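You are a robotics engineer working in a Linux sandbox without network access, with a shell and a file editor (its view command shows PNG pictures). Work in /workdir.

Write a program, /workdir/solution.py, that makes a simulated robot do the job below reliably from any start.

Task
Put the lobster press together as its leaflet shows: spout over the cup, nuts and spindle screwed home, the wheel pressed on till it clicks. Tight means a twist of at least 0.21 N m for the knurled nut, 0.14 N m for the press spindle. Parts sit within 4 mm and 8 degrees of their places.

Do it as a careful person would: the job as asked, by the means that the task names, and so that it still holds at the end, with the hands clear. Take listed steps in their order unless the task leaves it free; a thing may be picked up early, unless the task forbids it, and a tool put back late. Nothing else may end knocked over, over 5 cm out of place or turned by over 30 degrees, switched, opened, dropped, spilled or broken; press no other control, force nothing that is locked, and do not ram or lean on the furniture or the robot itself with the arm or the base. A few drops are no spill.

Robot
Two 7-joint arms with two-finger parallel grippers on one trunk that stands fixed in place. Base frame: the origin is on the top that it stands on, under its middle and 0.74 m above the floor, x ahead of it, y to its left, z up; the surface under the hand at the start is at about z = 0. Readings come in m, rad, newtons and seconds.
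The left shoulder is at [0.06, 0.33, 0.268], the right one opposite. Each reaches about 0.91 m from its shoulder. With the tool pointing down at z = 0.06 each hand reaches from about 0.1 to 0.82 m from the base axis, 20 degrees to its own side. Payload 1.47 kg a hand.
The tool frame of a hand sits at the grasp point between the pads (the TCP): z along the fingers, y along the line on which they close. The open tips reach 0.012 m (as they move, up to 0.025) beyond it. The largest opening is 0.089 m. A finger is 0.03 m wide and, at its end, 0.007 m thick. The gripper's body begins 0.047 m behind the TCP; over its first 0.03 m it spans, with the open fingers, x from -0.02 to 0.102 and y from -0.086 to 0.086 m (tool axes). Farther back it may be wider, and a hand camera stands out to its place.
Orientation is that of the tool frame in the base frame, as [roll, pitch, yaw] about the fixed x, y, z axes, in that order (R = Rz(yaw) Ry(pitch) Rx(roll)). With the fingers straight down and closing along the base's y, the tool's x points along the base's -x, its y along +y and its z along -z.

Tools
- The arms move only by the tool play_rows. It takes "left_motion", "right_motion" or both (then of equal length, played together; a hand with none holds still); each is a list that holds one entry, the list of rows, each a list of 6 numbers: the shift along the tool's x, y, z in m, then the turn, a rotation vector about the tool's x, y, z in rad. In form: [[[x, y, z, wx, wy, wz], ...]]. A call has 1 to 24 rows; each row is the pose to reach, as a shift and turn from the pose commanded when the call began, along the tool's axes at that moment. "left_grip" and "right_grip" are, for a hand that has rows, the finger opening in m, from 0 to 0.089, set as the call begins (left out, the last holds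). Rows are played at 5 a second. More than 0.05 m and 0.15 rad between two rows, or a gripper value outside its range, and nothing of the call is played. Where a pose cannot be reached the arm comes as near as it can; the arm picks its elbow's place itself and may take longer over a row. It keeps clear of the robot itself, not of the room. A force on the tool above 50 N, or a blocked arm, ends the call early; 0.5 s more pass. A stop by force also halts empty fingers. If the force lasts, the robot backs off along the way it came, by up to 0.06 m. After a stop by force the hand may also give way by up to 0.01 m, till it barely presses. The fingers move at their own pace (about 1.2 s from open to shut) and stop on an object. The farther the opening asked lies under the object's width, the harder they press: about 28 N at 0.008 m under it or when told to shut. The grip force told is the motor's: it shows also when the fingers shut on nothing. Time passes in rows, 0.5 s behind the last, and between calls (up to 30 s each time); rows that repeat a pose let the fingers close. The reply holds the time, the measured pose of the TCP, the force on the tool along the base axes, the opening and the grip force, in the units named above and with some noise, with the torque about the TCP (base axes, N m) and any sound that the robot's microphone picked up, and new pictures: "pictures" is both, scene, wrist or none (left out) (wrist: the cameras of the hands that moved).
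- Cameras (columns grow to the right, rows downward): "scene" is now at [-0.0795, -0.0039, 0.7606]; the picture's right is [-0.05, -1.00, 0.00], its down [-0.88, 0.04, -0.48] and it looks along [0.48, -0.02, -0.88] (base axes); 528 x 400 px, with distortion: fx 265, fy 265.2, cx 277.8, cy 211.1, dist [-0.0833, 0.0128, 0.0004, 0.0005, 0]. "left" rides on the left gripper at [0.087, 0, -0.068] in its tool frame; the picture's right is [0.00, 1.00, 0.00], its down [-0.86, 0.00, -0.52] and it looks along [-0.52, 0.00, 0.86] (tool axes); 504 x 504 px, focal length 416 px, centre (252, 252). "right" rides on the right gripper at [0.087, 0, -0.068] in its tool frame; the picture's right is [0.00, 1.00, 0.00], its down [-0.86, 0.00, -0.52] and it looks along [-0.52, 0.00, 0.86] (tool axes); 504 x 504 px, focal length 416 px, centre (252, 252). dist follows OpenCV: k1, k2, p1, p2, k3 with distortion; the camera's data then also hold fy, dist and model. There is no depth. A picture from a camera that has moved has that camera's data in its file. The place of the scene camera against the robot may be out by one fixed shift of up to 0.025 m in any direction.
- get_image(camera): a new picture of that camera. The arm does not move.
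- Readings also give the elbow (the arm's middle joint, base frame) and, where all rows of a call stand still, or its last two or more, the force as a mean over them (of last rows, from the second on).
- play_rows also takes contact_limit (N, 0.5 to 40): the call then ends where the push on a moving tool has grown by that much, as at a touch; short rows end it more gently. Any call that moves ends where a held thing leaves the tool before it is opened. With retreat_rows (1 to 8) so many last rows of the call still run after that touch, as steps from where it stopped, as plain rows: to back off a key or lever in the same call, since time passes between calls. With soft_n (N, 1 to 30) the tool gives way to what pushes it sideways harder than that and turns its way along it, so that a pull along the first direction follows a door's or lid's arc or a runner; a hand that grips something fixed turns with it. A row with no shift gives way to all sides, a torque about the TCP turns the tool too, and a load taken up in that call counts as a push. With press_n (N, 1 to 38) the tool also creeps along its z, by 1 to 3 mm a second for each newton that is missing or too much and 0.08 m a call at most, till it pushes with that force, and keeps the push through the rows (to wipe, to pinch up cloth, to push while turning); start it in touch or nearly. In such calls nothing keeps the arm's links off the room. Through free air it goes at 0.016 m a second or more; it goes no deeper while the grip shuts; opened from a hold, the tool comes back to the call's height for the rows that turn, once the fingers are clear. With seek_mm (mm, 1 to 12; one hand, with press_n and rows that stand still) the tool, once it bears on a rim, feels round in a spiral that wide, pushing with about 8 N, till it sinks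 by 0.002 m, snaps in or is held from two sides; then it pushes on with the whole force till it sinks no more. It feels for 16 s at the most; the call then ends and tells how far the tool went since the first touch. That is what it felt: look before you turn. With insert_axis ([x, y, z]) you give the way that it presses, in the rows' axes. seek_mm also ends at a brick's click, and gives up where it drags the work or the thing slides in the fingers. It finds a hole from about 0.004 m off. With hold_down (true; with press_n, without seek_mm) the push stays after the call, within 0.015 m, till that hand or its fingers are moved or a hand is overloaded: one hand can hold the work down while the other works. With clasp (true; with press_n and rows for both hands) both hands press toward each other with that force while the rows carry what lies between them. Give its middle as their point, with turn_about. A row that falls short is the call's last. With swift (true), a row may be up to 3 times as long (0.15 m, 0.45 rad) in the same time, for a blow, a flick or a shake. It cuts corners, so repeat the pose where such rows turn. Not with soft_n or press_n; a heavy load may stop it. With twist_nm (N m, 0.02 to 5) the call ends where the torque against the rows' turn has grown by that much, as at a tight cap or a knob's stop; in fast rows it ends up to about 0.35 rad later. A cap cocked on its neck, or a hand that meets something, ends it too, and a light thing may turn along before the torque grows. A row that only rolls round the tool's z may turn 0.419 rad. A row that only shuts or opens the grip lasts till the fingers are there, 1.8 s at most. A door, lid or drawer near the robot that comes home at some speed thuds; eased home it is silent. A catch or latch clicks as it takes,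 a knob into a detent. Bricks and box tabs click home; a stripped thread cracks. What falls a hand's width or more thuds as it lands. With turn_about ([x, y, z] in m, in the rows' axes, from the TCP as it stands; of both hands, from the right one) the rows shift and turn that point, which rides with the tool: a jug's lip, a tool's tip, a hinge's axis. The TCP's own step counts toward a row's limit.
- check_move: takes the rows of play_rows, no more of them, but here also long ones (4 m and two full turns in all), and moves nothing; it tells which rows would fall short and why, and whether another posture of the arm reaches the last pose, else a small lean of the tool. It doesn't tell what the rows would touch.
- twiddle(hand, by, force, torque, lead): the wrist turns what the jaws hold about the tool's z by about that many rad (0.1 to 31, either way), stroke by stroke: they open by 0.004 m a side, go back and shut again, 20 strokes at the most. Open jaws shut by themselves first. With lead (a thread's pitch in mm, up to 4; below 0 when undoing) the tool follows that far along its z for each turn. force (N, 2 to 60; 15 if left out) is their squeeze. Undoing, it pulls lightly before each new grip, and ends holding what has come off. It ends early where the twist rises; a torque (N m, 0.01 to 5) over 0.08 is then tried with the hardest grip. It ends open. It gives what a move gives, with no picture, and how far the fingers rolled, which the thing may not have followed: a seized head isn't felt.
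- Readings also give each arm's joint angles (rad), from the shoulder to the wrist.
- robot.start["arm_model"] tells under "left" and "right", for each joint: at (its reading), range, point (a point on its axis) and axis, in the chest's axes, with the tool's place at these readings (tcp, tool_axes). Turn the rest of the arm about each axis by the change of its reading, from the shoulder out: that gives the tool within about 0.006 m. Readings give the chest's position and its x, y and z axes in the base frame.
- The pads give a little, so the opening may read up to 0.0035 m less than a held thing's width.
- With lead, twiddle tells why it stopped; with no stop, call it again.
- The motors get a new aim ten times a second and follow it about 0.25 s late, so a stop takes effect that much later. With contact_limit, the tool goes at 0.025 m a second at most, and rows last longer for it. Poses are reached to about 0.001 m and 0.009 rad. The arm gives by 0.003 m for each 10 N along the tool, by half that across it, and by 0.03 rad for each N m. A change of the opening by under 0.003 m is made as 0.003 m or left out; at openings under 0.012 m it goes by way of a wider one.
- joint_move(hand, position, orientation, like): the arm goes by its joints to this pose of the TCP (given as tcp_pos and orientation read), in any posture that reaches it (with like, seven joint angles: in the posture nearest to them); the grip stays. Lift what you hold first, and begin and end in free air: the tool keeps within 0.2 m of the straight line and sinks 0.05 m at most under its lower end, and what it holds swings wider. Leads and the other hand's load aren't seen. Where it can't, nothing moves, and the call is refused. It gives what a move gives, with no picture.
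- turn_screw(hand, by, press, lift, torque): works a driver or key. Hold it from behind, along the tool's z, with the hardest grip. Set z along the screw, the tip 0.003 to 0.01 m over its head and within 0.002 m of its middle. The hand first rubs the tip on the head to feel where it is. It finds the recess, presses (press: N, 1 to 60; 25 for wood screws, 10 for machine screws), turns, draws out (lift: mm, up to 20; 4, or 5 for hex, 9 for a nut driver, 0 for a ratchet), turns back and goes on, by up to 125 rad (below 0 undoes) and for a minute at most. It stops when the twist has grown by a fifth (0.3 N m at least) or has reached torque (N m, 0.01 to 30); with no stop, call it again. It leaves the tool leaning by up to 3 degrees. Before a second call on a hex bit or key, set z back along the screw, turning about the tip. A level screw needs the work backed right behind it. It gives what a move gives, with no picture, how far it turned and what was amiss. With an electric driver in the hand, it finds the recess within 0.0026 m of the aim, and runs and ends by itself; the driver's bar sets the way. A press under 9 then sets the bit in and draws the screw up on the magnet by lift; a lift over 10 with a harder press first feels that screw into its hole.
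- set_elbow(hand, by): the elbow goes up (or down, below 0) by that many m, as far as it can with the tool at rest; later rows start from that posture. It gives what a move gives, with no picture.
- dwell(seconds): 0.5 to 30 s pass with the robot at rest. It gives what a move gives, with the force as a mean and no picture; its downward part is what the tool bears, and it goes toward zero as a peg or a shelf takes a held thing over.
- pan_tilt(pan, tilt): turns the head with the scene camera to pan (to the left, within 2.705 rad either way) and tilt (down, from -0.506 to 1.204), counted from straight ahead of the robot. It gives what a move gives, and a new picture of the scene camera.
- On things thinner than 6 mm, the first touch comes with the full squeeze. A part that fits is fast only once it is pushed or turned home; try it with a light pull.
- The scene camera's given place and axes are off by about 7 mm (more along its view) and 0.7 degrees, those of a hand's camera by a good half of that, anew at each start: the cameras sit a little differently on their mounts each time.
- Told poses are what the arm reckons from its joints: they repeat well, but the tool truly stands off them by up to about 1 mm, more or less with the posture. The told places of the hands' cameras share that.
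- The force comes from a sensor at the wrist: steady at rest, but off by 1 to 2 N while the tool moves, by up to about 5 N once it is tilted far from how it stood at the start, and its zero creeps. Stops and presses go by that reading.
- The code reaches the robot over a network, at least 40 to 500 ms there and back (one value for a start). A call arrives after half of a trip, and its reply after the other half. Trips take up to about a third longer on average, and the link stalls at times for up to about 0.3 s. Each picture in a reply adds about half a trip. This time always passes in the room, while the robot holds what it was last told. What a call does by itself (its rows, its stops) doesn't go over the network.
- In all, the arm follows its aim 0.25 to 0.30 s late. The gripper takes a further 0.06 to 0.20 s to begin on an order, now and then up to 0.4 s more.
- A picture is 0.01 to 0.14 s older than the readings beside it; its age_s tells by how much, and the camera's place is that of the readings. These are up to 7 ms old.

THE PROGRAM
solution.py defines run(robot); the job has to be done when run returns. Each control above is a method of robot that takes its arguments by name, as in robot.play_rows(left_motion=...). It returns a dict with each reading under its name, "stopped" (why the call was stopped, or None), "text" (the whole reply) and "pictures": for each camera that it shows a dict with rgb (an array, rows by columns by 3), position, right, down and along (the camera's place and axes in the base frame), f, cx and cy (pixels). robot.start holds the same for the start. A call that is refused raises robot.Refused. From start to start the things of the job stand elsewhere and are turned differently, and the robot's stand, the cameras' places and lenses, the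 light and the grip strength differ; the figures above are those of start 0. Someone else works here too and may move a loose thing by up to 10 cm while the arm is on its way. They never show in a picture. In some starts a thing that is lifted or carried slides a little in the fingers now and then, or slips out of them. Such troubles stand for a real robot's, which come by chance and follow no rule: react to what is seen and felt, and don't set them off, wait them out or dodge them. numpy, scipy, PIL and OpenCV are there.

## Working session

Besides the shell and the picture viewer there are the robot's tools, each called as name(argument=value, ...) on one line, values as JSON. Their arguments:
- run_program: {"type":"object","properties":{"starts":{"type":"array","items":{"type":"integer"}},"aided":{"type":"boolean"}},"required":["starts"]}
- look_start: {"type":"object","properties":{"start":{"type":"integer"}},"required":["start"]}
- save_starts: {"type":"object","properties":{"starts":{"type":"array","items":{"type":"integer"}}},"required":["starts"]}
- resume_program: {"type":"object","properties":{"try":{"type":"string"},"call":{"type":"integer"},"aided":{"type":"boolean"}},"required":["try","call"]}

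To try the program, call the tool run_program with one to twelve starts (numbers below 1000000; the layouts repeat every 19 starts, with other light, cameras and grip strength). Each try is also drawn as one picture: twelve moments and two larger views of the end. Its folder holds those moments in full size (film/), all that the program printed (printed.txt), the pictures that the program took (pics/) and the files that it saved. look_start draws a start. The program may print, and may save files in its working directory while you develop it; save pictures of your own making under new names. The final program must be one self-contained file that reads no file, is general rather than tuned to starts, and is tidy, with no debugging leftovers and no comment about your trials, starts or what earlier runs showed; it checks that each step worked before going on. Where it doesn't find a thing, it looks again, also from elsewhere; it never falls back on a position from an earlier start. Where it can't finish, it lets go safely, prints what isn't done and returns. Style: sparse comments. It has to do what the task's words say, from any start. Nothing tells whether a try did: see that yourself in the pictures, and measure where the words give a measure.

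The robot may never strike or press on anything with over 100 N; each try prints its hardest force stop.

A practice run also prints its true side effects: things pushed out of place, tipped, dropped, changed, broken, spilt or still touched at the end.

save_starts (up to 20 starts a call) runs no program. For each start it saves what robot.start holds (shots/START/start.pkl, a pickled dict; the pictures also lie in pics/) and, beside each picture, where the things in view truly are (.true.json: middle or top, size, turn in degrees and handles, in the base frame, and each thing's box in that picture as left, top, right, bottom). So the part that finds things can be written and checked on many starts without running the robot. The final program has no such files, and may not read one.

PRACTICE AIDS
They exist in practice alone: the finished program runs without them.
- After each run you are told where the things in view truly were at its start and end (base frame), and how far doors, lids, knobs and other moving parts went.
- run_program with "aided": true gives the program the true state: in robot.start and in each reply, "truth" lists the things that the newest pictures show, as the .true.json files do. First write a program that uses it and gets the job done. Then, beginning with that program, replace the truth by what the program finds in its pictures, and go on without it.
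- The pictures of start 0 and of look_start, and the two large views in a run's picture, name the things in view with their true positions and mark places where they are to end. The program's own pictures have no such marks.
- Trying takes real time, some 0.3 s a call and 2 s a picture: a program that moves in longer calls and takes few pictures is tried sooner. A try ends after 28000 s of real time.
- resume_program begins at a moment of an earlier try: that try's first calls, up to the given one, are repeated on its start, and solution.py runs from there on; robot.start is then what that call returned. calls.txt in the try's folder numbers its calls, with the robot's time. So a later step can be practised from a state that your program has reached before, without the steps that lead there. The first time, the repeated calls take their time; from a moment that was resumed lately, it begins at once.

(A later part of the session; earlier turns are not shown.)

View /workdir/tmp/a.png

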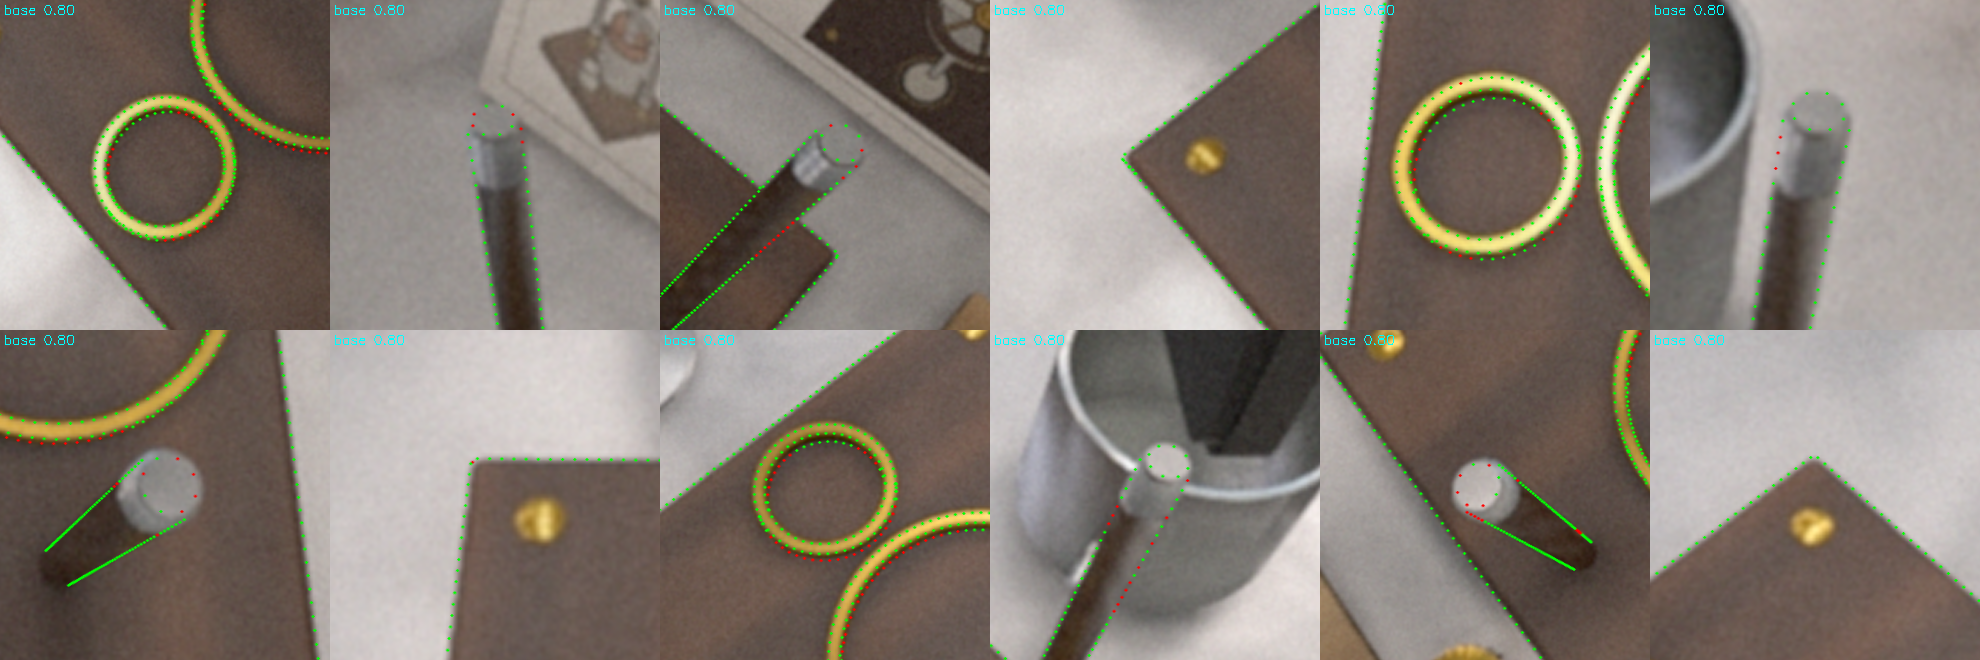

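```bash
cd /workdir && ls -la . src dev tmp runs && cat src/a_util.py src/b_shape.py
```

```text
.:
total 52
drwxr-xr-x  9 agent agent  4096 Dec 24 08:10 .
drwxr-xr-x 22 root  root   4096 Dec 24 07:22 ..
drwxr-xr-x  2 agent agent  4096 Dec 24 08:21 dev
drwxr-xr-x  2 agent agent  4096 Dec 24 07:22 pics
drwxr-xr-x  8 agent agent  4096 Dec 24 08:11 runs
drwxr-xr-x 21 agent agent  4096 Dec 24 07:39 shots
-rw-r--r--  1 agent agent 12829 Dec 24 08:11 solution.py
drwxr-xr-x  2 agent agent  4096 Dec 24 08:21 src
drwxr-xr-x  3 agent agent  4096 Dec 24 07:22 start0
drwxr-xr-x  2 agent agent  4096 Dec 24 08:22 tmp

dev:
total 40
drwxr-xr-x 2 agent agent  4096 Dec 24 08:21 .
drwxr-xr-x 9 agent agent  4096 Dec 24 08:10 ..
-rw-r--r-- 1 agent agent  1793 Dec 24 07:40 base0.py
-rw-r--r-- 1 agent agent 10338 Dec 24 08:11 base1.py
-rw-r--r-- 1 agent agent   756 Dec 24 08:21 dims.py
-rw-r--r-- 1 agent agent  2900 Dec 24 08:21 joint.py
-rw-r--r-- 1 agent agent  1248 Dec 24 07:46 kin0.py
-rw-r--r-- 1 agent agent  1874 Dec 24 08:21 viz.py

runs:
total 32
drwxr-xr-x 8 agent agent 4096 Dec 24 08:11 .
drwxr-xr-x 9 agent agent 4096 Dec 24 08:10 ..
drwxr-xr-x 3 agent agent 4096 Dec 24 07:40 002_start1
drwxr-xr-x 4 agent agent 4096 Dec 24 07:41 003_start1
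drwxr-xr-x 4 agent agent 4096 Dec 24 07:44 004_start1
drwxr-xr-x 4 agent agent 4096 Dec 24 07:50 005_start16
drwxr-xr-x 4 agent agent 4096 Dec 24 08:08 006_start2
drwxr-xr-x 4 agent agent 4096 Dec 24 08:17 007_start4

src:
total 44
drwxr-xr-x 2 agent agent 4096 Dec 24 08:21 .
drwxr-xr-x 9 agent agent 4096 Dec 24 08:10 ..
-rw-r--r-- 1 agent agent 2427 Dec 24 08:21 a_util.py
-rw-r--r-- 1 agent agent 8347 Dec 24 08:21 b_shape.py
-rw-r--r-- 1 agent agent 8397 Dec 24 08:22 c_vision.py
-rw-r--r-- 1 agent agent 4722 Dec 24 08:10 d_kin.py

tmp:
total 12996
drwxr-xr-x 2 agent agent    4096 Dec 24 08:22 .
drwxr-xr-x 9 agent agent    4096 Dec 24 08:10 ..
-rw-r--r-- 1 agent agent 1473626 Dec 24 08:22 a.png
-rw-r--r-- 1 agent agent 4177638 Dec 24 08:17 b.png
-rw-r--r-- 1 agent agent     973 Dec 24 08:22 c1.py
-rw-r--r-- 1 agent agent    2328 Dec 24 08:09 g.py
-rw-r--r-- 1 agent agent    1151 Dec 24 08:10 k.py
-rw-r--r-- 1 agent agent     442 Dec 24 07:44 leaf.py
-rw-r--r-- 1 agent agent     709 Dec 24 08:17 mont.py
-rw-r--r-- 1 agent agent     312 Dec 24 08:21 mountR4.pkl
-rw-r--r-- 1 agent agent     312 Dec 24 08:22 mountR4b.pkl
-rw-r--r-- 1 agent agent     565 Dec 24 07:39 sheet.py
-rw-r--r-- 1 agent agent 2451227 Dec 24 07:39 sheet0.png
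-rw-r--r-- 1 agent agent 2405087 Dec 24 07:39 sheet1.png
-rw-r--r-- 1 agent agent 2745066 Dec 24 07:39 sheet2.png
-rw-r--r-- 1 agent agent     547 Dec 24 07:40 tr.py
"""Assembles the lobster press with two arms, guided by the hand cameras and by touch."""
import math
from functools import cached_property

import cv2
import numpy as np
from scipy.spatial.transform import Rotation

HANDS = ("left", "right")
UP = np.array([0.0, 0.0, 1.0])
DOWN = np.diag([-1.0, 1.0, -1.0])
MM = 0.001


def vec(*values):
    return np.array(values, float)


def norm(v):
    return np.linalg.norm(v, axis=-1)


def unit(v):
    return v / np.maximum(norm(v)[..., None], 1e-12)


def rot(w):
    return Rotation.from_rotvec(w).as_matrix()


def rotvec(R):
    return Rotation.from_matrix(R).as_rotvec()


def yaw_rot(a):
    return rot(UP * a)


def heading(a):
    return vec(math.cos(a), math.sin(a), 0.0)


def wrap(a):
    return (a + math.pi) % math.tau - math.pi


def angle(a, b):
    return math.atan2(norm(np.cross(a, b)), a @ b)


def swing(a, b):
    """The smallest rotation that takes direction a to direction b."""
    axis = np.cross(a, b)
    if norm(axis) < 1e-9:
        axis = np.cross(a, [0.6, 0.8, 0.0] if abs(a[2]) > 0.5 else UP)
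    return rot(unit(axis) * angle(a, b))


class Pose:
    def __init__(self, p=(0, 0, 0), R=np.eye(3)):
        self.p, self.R = np.array(p, float), np.array(R, float)

    def __matmul__(self, other):
        return Pose(self.p + self.R @ other.p, self.R @ other.R)

    def __call__(self, points):
        return np.asarray(points) @ self.R.T + self.p

    def local(self, points):
        return (np.asarray(points) - self.p) @ self.R

    def inv(self):
        return Pose(-self.p @ self.R, self.R.T)

    def shifted(self, d):
        return Pose(self.p + d, self.R)

    def raised(self, dz):
        return self.shifted(UP * dz)

    def turned(self, R, about=None):
        about = self.p if about is None else about
        return Pose(about + R @ (self.p - about), R @ self.R)

    def toward(self, other, s):
        return Pose(self.p + s * (other.p - self.p), rot(s * rotvec(other.R @ self.R.T)) @ self.R)

    def gap_to(self, other):
        return norm(other.p - self.p), norm(rotvec(other.R @ self.R.T))

    @property
    def axis(self):
        return self.R[:, 2]

    @property
    def yaw(self):
        return math.atan2(self.R[1, 0], self.R[0, 0])


def tool_down(yaw, lean=0.0):
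    """Fingers down with the camera facing along yaw; lean swings the tips toward that heading."""
    return yaw_rot(yaw) @ rot([0, -lean, 0]) @ DOWN


# ---------------------------------------------------------------- shapes (given in mm)

def spaced(points, step):
    """Evenly spread points on a polyline, and its direction at each."""
    points = np.asarray(points, float)
    along = np.r_[0, np.cumsum(norm(np.diff(points, axis=0)))]
    count = max(2, round(along[-1] / step))
    s = (np.arange(count) + 0.5) * along[-1] / count
    piece = np.searchsorted(along, s) - 1
    direction = unit(points[piece + 1] - points[piece])
    return points[piece] + direction * (s - along[piece])[:, None], direction


def hoop(radius, z, x=0.0, y=0.0):
    a = np.linspace(0, math.tau, 121)
    return np.c_[x + radius * np.cos(a), y + radius * np.sin(a), np.full_like(a, z)]


class Lathe:
    """A body of revolution, from its outline as (radius, height), counterclockwise."""
    CELL = 0.25 * MM

    def __init__(self, outline, at=(0, 0, 0), stuff="steel", hole=False):
        self.outline, self.at = np.array(outline, float) * MM, np.array(at, float) * MM
        self.stuff, self.hole = stuff, hole
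        self.low = vec(0, self.outline[:, 1].min() - 4 * MM)
        self.high = self.outline.max(0) + 4 * MM

    @cached_property
    def table(self):
        grid = np.stack(np.meshgrid(*(np.arange(a, b + self.CELL, self.CELL)
                                      for a, b in zip(self.low, self.high)), indexing="ij"), -1)
        nearest, inside = np.full(grid.shape[:2], 9.0), np.zeros(grid.shape[:2], bool)
        for a, b in zip(self.outline, np.roll(self.outline, -1, 0)):
            if a[0] or b[0]:
                s = np.clip((grid - a) @ (b - a) / ((b - a) @ (b - a)), 0, 1)
                nearest = np.minimum(nearest, norm(grid - a - s[..., None] * (b - a)))
            if a[1] != b[1]:
                s = (grid[..., 1] + 1e-7 - a[1]) / (b[1] - a[1])
                inside ^= (s >= 0) & (s < 1) & (grid[..., 0] < a[0] + s * (b[0] - a[0]))
        return np.where(inside, -nearest, nearest)

    def distance(self, points):
        d = points - self.at
        r, z = np.hypot(d[..., 0], d[..., 1]), d[..., 2]
        rc, zc = np.minimum(r, self.high[0]), np.clip(z, self.low[1], self.high[1])
        near = self.table[(rc / self.CELL + 0.5).astype(int), ((zc - self.low[1]) / self.CELL + 0.5).astype(int)]
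        return np.where((r > rc) | (z != zc), np.hypot(near, np.hypot(r - rc, z - zc)), near)

    def flanks(self):
        for a, b in zip(self.outline, np.roll(self.outline, -1, 0)):
            if a[0] or b[0]:
                yield a, b

    def contour(self, eye, step):
        eye = eye - self.at
        reach, bearing = math.hypot(eye[0], eye[1]), math.atan2(eye[1], eye[0])
        for a, b in self.flanks():
            dr, dz = b - a
            if dz < step * 0.8 or reach < 1e-6 or self.hole:
                continue
            c = (a[0] + dr * (eye[2] - a[1]) / dz) / reach
            if abs(c) < 0.97:
                for sign in (-1, 1):
                    out = heading(bearing + sign * math.acos(c))
                    yield spaced([self.at + out * r + UP * z for r, z in (a, b)], step)

    def skin(self, step):
        for a, b in self.flanks():
            for r, z in np.linspace(a, b, 2 + int(norm(b - a) / step))[:-1]:
                yield spaced(hoop(max(r, 1e-4), z), step)[0] + self.at


class Tube:
    hole = False

    def __init__(self, line, radius, stuff="steel"):
        self.line, self.radius, self.stuff = np.array(line, float) * MM, radius * MM, stuff

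    def distance(self, points):
        nearest = 9.0
        for a, b in zip(self.line, self.line[1:]):
            s = np.clip((points - a) @ (b - a) / ((b - a) @ (b - a)), 0, 1)
            nearest = np.minimum(nearest, norm(points - a - s[..., None] * (b - a)))
        return nearest - self.radius

    def contour(self, eye, step):
        middle, along = spaced(self.line, step)
        aside = unit(np.cross(along, eye - middle)) * self.radius
        return (middle + aside, along), (middle - aside, along)

    def skin(self, step):
        middle, along = spaced(self.line, step)
        aside = unit(np.cross(along, UP + 0.01))
        return [middle + self.radius * d for d in (aside, -aside, np.cross(aside, along), np.cross(along, aside))]


class Torus(Tube):
    def __init__(self, major, z, radius, stuff):
        super().__init__(hoop(major, z), radius, stuff)
        self.major, self.z = major * MM, z * MM

    def distance(self, points):
        return np.hypot(norm(points[..., :2]) - self.major, points[..., 2] - self.z) - self.radius


class Block:
    hole = False

    def __init__(self, low, high, stuff="steel", frame=Pose()):
        self.low, self.high = np.array(low, float) * MM, np.array(high, float) * MM
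        self.stuff, self.frame = stuff, frame

    def distance(self, points):
        d = np.abs(self.frame.local(points) - (self.low + self.high) / 2) - (self.high - self.low) / 2
        return norm(np.maximum(d, 0)) + np.minimum(d.max(-1), 0)

    def corners(self):
        return self.frame([np.where([i & 1, i & 2, i & 4], self.high, self.low) for i in range(8)])

    def lines(self):
        c = self.corners() / MM
        return [c[[i, i | bit]] for i in range(8) for bit in (1, 2, 4) if not i & bit]

    def contour(self, eye, step):
        return ()

    def skin(self, step):
        grid = np.stack(np.meshgrid(*(np.linspace(a, b, 2 + int((b - a) / step))
                                      for a, b in zip(self.low, self.high))), -1).reshape(-1, 3)
        return [self.frame(grid[(np.isclose(grid, self.low) | np.isclose(grid, self.high)).any(1)])]


class Shape:
    """Solids with the sharp edges that show on them. Turning it by `period` about z changes nothing."""

    def __init__(self, name, solids, lines, period=0.0, step=2.0):
        self.name, self.solids, self.period, self.step = name, solids, period, step * MM
        self.lines = [np.array(line, float) * MM for line in lines]
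        self.creases = [spaced(line, self.step) for line in self.lines]
        skins = [np.vstack(list(s.skin(2.5 * self.step))) for s in solids if not s.hole]
        self.skin = np.vstack(skins)
        self.skin_stuff = np.repeat([s.stuff for s in solids if not s.hole], [len(s) for s in skins])
        self.middle = (self.skin.min(0) + self.skin.max(0)) / 2
        if period < 4:
            self.middle[:2] = 0
        self.size = norm(self.skin - self.middle).max()

    def distance(self, points, bored=True):
        d = np.min([s.distance(points) for s in self.solids if not s.hole], 0)
        for s in self.solids:
            if s.hole and bored:
                d = np.maximum(d, -s.distance(points))
        return d

    def hides(self, points, eye):
        """Which points this shape covers, seen from the eye (all in its own frame)."""
        way = unit(eye - points)
        near = np.einsum("ij,ij->i", self.middle - points, way)
        half = np.sqrt(np.maximum(self.size ** 2 - norm(self.middle - points) ** 2 + near ** 2, 0))
        first, last = np.maximum(near - half, 0), np.minimum(near + half, norm(eye - points))
        hidden = np.zeros(len(points), bool)
        open_ = np.flatnonzero(last > first)
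        t = first[open_] + 0.8 * MM
        for _ in range(30):
            if not len(open_):
                break
            d = self.distance(points[open_] + t[:, None] * way[open_])
            hidden[open_[d < -0.3 * MM]] = True
            t = t + np.maximum(d, 1.5 * MM)
            keep = (d >= -0.3 * MM) & (t < last[open_])
            open_, t = open_[keep], t[keep]
        return hidden

    def edges(self, eye):
        """Visible edge points and their directions, in the shape's own frame."""
        pieces = self.creases + [piece for s in self.solids for piece in s.contour(eye, self.step)]
        points, along = (np.vstack(x) for x in zip(*pieces))
        seen = ~self.hides(points, eye)
        return points[seen], along[seen]


class Thing:
    def __init__(self, shape, pose, score=0.0):
        self.shape, self.pose, self.score = shape, pose, score

    @property
    def middle(self):
        return self.pose(self.shape.middle)

    def distance(self, points):
        return self.shape.distance(self.pose.local(points))

    def hides(self, points, eye):
        return self.shape.hides(self.pose.local(points), self.pose.local(eye))
```

```bash
cd /workdir && cat src/c_vision.py src/d_kin.py
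```

```text
# ---------------------------------------------------------------- pictures

def tip_depth(gap):
    """How far the fingertips stand out beyond the tool point at this opening."""
    return float(np.interp(gap, [0, 0.02, 0.032, 0.05, 0.07, 0.089], [24.5, 25, 24.7, 22.6, 18.6, 12.1])) * MM


def finger_blocks(gap):
    half, tip = gap / 2 / MM, tip_depth(gap) / MM
    sizes = [((-16, half, tip - 42), (16, half + 6.5, tip)),
             ((-8, half + 6, tip - 45), (8, half + 13, tip - 10)),
             ((-15, half + 2, tip - 75), (15, half + 21, tip - 39)),
             ((-8, half + 15, tip - 80), (8, half + 45, tip - 46))]
    return [Block(low, high, frame=Pose(R=np.diag([1.0, side, 1.0]))) for side in (-1, 1) for low, high in sizes]


def sample(image, uv):
    uv = uv.astype(np.float32)
    return cv2.remap(image, uv[..., 0], uv[..., 1], cv2.INTER_CUBIC, borderMode=cv2.BORDER_REPLICATE)


class View:
    """A picture with its camera's pose, its edge field and its colour classes."""

    def __init__(self, picture, mount=Pose(), tool=None, gap=None):
        self.rgb, self.f = np.ascontiguousarray(picture["rgb"]), picture["f"]
        self.centre = vec(picture["cx"], picture["cy"]) - 0.5
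        self.told = Pose(picture["position"], np.array([picture[k] for k in ("right", "down", "along")]).T)
        self.pose, self.tool, self.gap = self.told @ mount, tool, gap
        self.free = np.ones(self.rgb.shape[:2], np.uint8)
        if "dist" in picture:
            self.straighten(picture)
        self.free[:3] = self.free[-3:] = self.free[:, :3] = self.free[:, -3:] = 0
        if tool is not None:
            for block in finger_blocks(gap):
                self.blank(tool(block.corners()), 3)
        self.analyse()

    def straighten(self, picture):
        lens = np.array([[self.f, 0, self.centre[0]], [0, picture.get("fy", self.f), self.centre[1]], [0, 0, 1]])
        self.f, self.centre = self.f * 1.4, self.centre * 1.5
        plain = np.array([[self.f, 0, self.centre[0]], [0, self.f, self.centre[1]], [0, 0, 1]])
        size = tuple(int(1.5 * n) for n in self.rgb.shape[1::-1])
        maps = cv2.initUndistortRectifyMap(lens, np.array(picture["dist"], float), None, plain, size, cv2.CV_32FC1)
        self.rgb = cv2.remap(self.rgb, *maps, cv2.INTER_CUBIC, borderMode=cv2.BORDER_REPLICATE)
        self.free = cv2.remap(self.free, *maps, cv2.INTER_NEAREST)

    def blank(self, points, margin):
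        """Leaves out the part of the picture that a convex body covers."""
        ahead = points[self.pose.local(points)[:, 2] > 0.02]
        if len(ahead) > 2:
            hull = cv2.convexHull(self.project(ahead).round().astype(np.int32))
            cv2.fillConvexPoly(self.free, hull, 0)
            cv2.polylines(self.free, [hull], True, 0, 2 * margin)

    def analyse(self):
        image = cv2.GaussianBlur(self.rgb.astype(np.float32), (0, 0), 0.8)
        light = image.mean(2)
        plain = (np.ptp(image, axis=2) < 0.22 * light) & (light > 50) & (light < 235)
        if plain.sum() > 500:
            white = np.median(image[plain] / light[plain, None], 0)
            image = image / white
        red, green, blue = image.transpose(2, 0, 1)
        self.field = np.zeros(light.shape + (2,), np.float32)
        for layer in (light, 0.5 * (red + green) - blue, red - green):
            layer = layer - 0.7 * cv2.GaussianBlur(layer, (0, 0), 4)
            gx, gy = (cv2.Scharr(layer, cv2.CV_32F, *d, scale=1 / 32) for d in ((1, 0), (0, 1)))
            self.field += np.dstack([gx * gx - gy * gy, 2 * gx * gy])
        self.field /= (cv2.GaussianBlur(light, (0, 0), 10)[..., None] + 60) ** 2
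        self.grain = max(0.006, 2.6 * math.sqrt(np.percentile(norm(self.field)[self.free > 0], 35)))
        self.light, self.yellow, self.red = light, np.log((green + 8) / (blue + 8)), np.log((red + 8) / (green + 8))

    def project(self, points):
        d = self.pose.local(points)
        return self.centre + self.f * d[..., :2] / np.maximum(d[..., 2:], 0.01)

    def ray(self, uv):
        uv = (np.asarray(uv, float) - self.centre) / self.f
        return np.concatenate([uv, np.ones_like(uv[..., :1])], -1) @ self.pose.R.T

    def at_height(self, uv, z):
        way = self.ray(uv)
        return self.pose.p + way * ((z - self.pose.p[2]) / np.minimum(way[..., 2:], -0.05))

    def shows(self, points):
        u, v = np.moveaxis(self.project(points).round().astype(int), -1, 0)
        rows, columns = self.free.shape
        return self.free[np.clip(v, 0, rows - 1), np.clip(u, 0, columns - 1)] > 0


class Trace:
    """A shape's visible edges in one view, with the picture's edges that lie across each."""

    def __init__(self, view, shape, pose, width, others=(), keep=None):
        points, along = shape.edges(pose.local(view.pose.p))
        if keep is not None:
            points, along = points[keep(points)], along[keep(points)]
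        self.view, self.total = view, len(points)
        seen = view.shows(pose(points))
        for other in others:
            seen[seen] = ~other.hides(pose(points[seen]), view.pose.p)
        self.points, along = points[seen], along[seen]
        self.uv = view.project(pose(self.points))
        tangent = view.project(pose(self.points + along * 1e-4)) - self.uv
        self.weight = np.minimum(norm(tangent) / 1e-4 * shape.step / 3, 1.0)
        tangent = unit(tangent)
        self.normal = tangent[:, ::-1] * [-1, 1]
        s = np.arange(-width - 0.5, width + 0.6, 0.5)
        self.offset = self.strength = np.zeros((0, len(s) - 2))
        if not seen.any():
            return
        across = self.uv[:, None] + s[:, None] * self.normal[:, None]
        field = sum(sample(view.field, across + t * tangent[:, None]) for t in (-1.2, 0, 1.2)) / 3
        nx, ny = self.normal.T
        energy = np.maximum(field[..., 0] * (nx * nx - ny * ny)[:, None] + field[..., 1] * (2 * nx * ny)[:, None], 0)
        before, here, after = energy[:, :-2], energy[:, 1:-1], energy[:, 2:]
        peak = (here > before) & (here >= after)
        self.offset = s[1:-1] + 0.25 * peak * (before - after) / np.minimum(before - 2 * here + after, -1e-12)
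        self.strength = peak * here / (here + view.grain ** 2)

    def shift(self, pose):
        return np.einsum("ij,ij->i", self.view.project(pose(self.points)) - self.uv, self.normal)

    def pull(self, shift, spread):
        """How far each edge point should move, and how much that counts."""
        d = self.offset - shift[:, None]
        w = self.strength ** 2 * np.exp(-0.5 * (d / spread) ** 2)
        total = w.sum(1) + 1e-9
        return (w * d).sum(1) / total, self.weight * total / (total + 0.25)

    def support(self, pose):
        d = self.offset - self.shift(pose)[:, None]
        return (self.strength * np.exp(-0.5 * (d / 0.9) ** 2)).max(1, initial=0)


def nudged(pose, about, x):
    """The pose moved by x[:3] and turned by x[3:] about a point."""
    return pose.turned(rot(x[3:]), about).shifted(x[:3])


def fit(views, shape, pose, loose, width=5.0, others=(), frame=np.eye(3), keep=None, about=None):
    """Lays a shape on the edges in the views; `loose` is the expected error in the frame's six directions."""
    about = pose(shape.middle) if about is None else about
    basis = np.kron(np.eye(2), frame) * loose
    x = np.zeros(6)
    for spreads in ([0.6 * width, 0.45 * width, 0.3 * width], [0.35 * width, 1.5, 1.2], [1.0, 0.8, 0.8]):
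        now = nudged(pose, about, basis @ x)
        traces = [Trace(v, shape, now, math.ceil(2.2 * spreads[0] + 1), others, keep) for v in views]
        probes = [nudged(pose, about, basis @ (x + 0.01 * e)) for e in np.eye(6)]
        slopes = [np.stack([t.shift(p) for p in probes], 1) / 0.01 for t in traces]
        start = x.copy()
        for spread in np.repeat(spreads, 2):
            H, g = np.eye(6), -x
            for trace, J in zip(traces, slopes):
                d, w = trace.pull(J @ (x - start), spread)
                w = w * 0.25 / spread ** 2
                H, g = H + (J.T * w) @ J, g + J.T @ (w * d)
            x = x + np.linalg.solve(H, g)
    thing = Thing(shape, nudged(pose, about, basis @ x))
    weight = sum(t.weight.sum() for t in traces)
    thing.score = sum(t.weight @ t.support(thing.pose) for t in traces) / (weight + 2)
    thing.seen = sum(len(t.points) for t in traces) / max(1, sum(t.total for t in traces))
    return thing


# ---------------------------------------------------------------- arms

# Link, place at zero joint angles (from the foot of the right arm) and radius, in mm.
LINK_BALLS = np.array([
    (0, 0, 0, 40, 50), (0, 0, 0, 105, 50), (0, 0, 0, 170, 50), (0, 0, 0, 268, 52), (0, 0, 45, 268, 50),
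    (1, 0, 80, 268, 53), (1, 0, 80, 330, 53), (1, 0, 80, 385, 53), (1, 0, 0, 385, 52),
    (2, 0, 0, 450, 48), (2, 12, 10, 510, 48), (2, 45, 15, 561, 52), (2, 52, -30, 561, 45),
    (3, 52, -80, 561, 48), (3, 15, -60, 605, 46), (3, -25, -40, 640, 46), (3, -25, 0, 650, 50),
    (3, -25, 0, 710, 48), (4, -25, 0, 765, 48), (4, -25, -45, 830, 39), (4, -25, -60, 903, 43),
    (5, -25, 0, 903, 45), (5, -101, 0, 895, 50), (5, -101, 0, 950, 43)], float)
TRUNK_BALLS = slice(0, 9)
WRIST_BALLS = slice(21, 24)


class Arm:
    def __init__(self, model, chest):
        self.limits = np.array(model["range"])
        self.axes, self.points = unit(np.array(model["axis"])), np.array(model["point"]) + chest
        R, t = self.frames(-np.array([model["at"]]))
        R, t = R[0], t[0]
        self.axes = np.einsum("jab,jb->ja", R, self.axes)
        self.points = np.einsum("jab,jb->ja", R, self.points) + t
        self.zero = Pose(t[6], R[6]) @ Pose(model["tcp"] + chest, np.array(model["tool_axes"]).T)
        self.foot = self.points[0] * [1, 1, 0]
        self.side = np.sign(self.foot[1])
        self.link = LINK_BALLS[:, 0].astype(int)
        self.centres = LINK_BALLS[:, 1:4] * [MM, -self.side * MM, MM] + self.foot
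        self.radii = LINK_BALLS[:, 4] * MM

    def frames(self, q):
        """Each link's displacement from its place at zero angles, for a batch of postures."""
        turns = rot((q[:, :, None] * self.axes).reshape(-1, 3)).reshape(-1, 7, 3, 3)
        shifts = self.points - np.einsum("njab,jb->nja", turns, self.points)
        for j in range(1, 7):
            shifts[:, j] = shifts[:, j - 1] + np.einsum("nab,nb->na", turns[:, j - 1], shifts[:, j])
            turns[:, j] = turns[:, j - 1] @ turns[:, j]
        return turns, shifts

    def tools(self, q):
        R, t = self.frames(q)
        return R[:, 6] @ self.zero.p + t[:, 6], R[:, 6] @ self.zero.R

    def tool(self, q):
        p, R = self.tools(q[None])
        return Pose(p[0], R[0])

    def balls(self, q):
        R, t = self.frames(q)
        return np.einsum("nkab,kb->nka", R[:, self.link], self.centres) + t[:, self.link]

    def solve(self, pose, seeds, hold_elbow=False, rounds=12):
        """Damped least squares from each seed; returns the postures and which of them are valid."""
        q = np.array(seeds, float)
        for i in range(rounds + 1):
            R, t = self.frames(q)
            p = R[:, 6] @ self.zero.p + t[:, 6]
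            miss = np.c_[pose.p - p, 0.3 * rotvec(pose.R @ (R[:, 6] @ self.zero.R).transpose(0, 2, 1))]
            if i == rounds or norm(miss).max() < 2e-5:
                break
            axes = np.einsum("njab,jb->nja", R, self.axes)
            points = np.einsum("njab,jb->nja", R, self.points) + t
            J = np.concatenate([np.cross(axes, p[:, None] - points), 0.3 * axes], 2)
            if hold_elbow:
                J[:, 2] = 0
            H = J.transpose(0, 2, 1) @ J + np.eye(6) * (1e-5 + 0.02 * norm(miss) ** 2)[:, None, None]
            step = (J @ np.linalg.solve(H, miss[:, :, None]))[:, :, 0]
            q += step / np.maximum(1, np.abs(step).max(1) / 0.6)[:, None]
        if hold_elbow:
            q[:, 0::2] = wrap(q[:, 0::2])
        return q, (norm(miss) < 3e-4) & (self.slack(q) > 0.03)

    def slack(self, q):
        return np.minimum(q - self.limits[:, 0], self.limits[:, 1] - q).min(-1)

    def postures(self, pose):
        """Elbow-up postures that reach the pose, spread over the elbow's swing."""
        swings = np.arange(-1.6, 1.61, 0.2)
        d = pose.p - 0.25 * pose.axis - self.foot
        bearing = -self.side * math.atan2(d[1], d[0])
        seeds = np.tile(vec(0, -0.4, 0, 2.1, 0, 1.4, 0), (len(swings), 1))
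        if norm(d[:2]) > 0.5:
            seeds[:, [1, 3]] = 0.5, 1.4
        seeds[:, 2], seeds[:, 0] = swings, bearing - swings
        x = np.einsum("nab,a->nb", self.tools(seeds)[1], pose.R[:, 0])
        seeds[:, 6] = np.arctan2(x[:, 1], x[:, 0]) * (self.axes[6] @ self.zero.axis)
        q, good = self.solve(pose, seeds, hold_elbow=True, rounds=20)
        return q[good]

    def follow(self, q, poses):
        """The postures that straight moves through the poses lead to, or None."""
        path = []
        for pose in poses:
            found, good = self.solve(pose, [q])
            if not good[0]:
                return None
            q = found[0]
            path.append(q)
```

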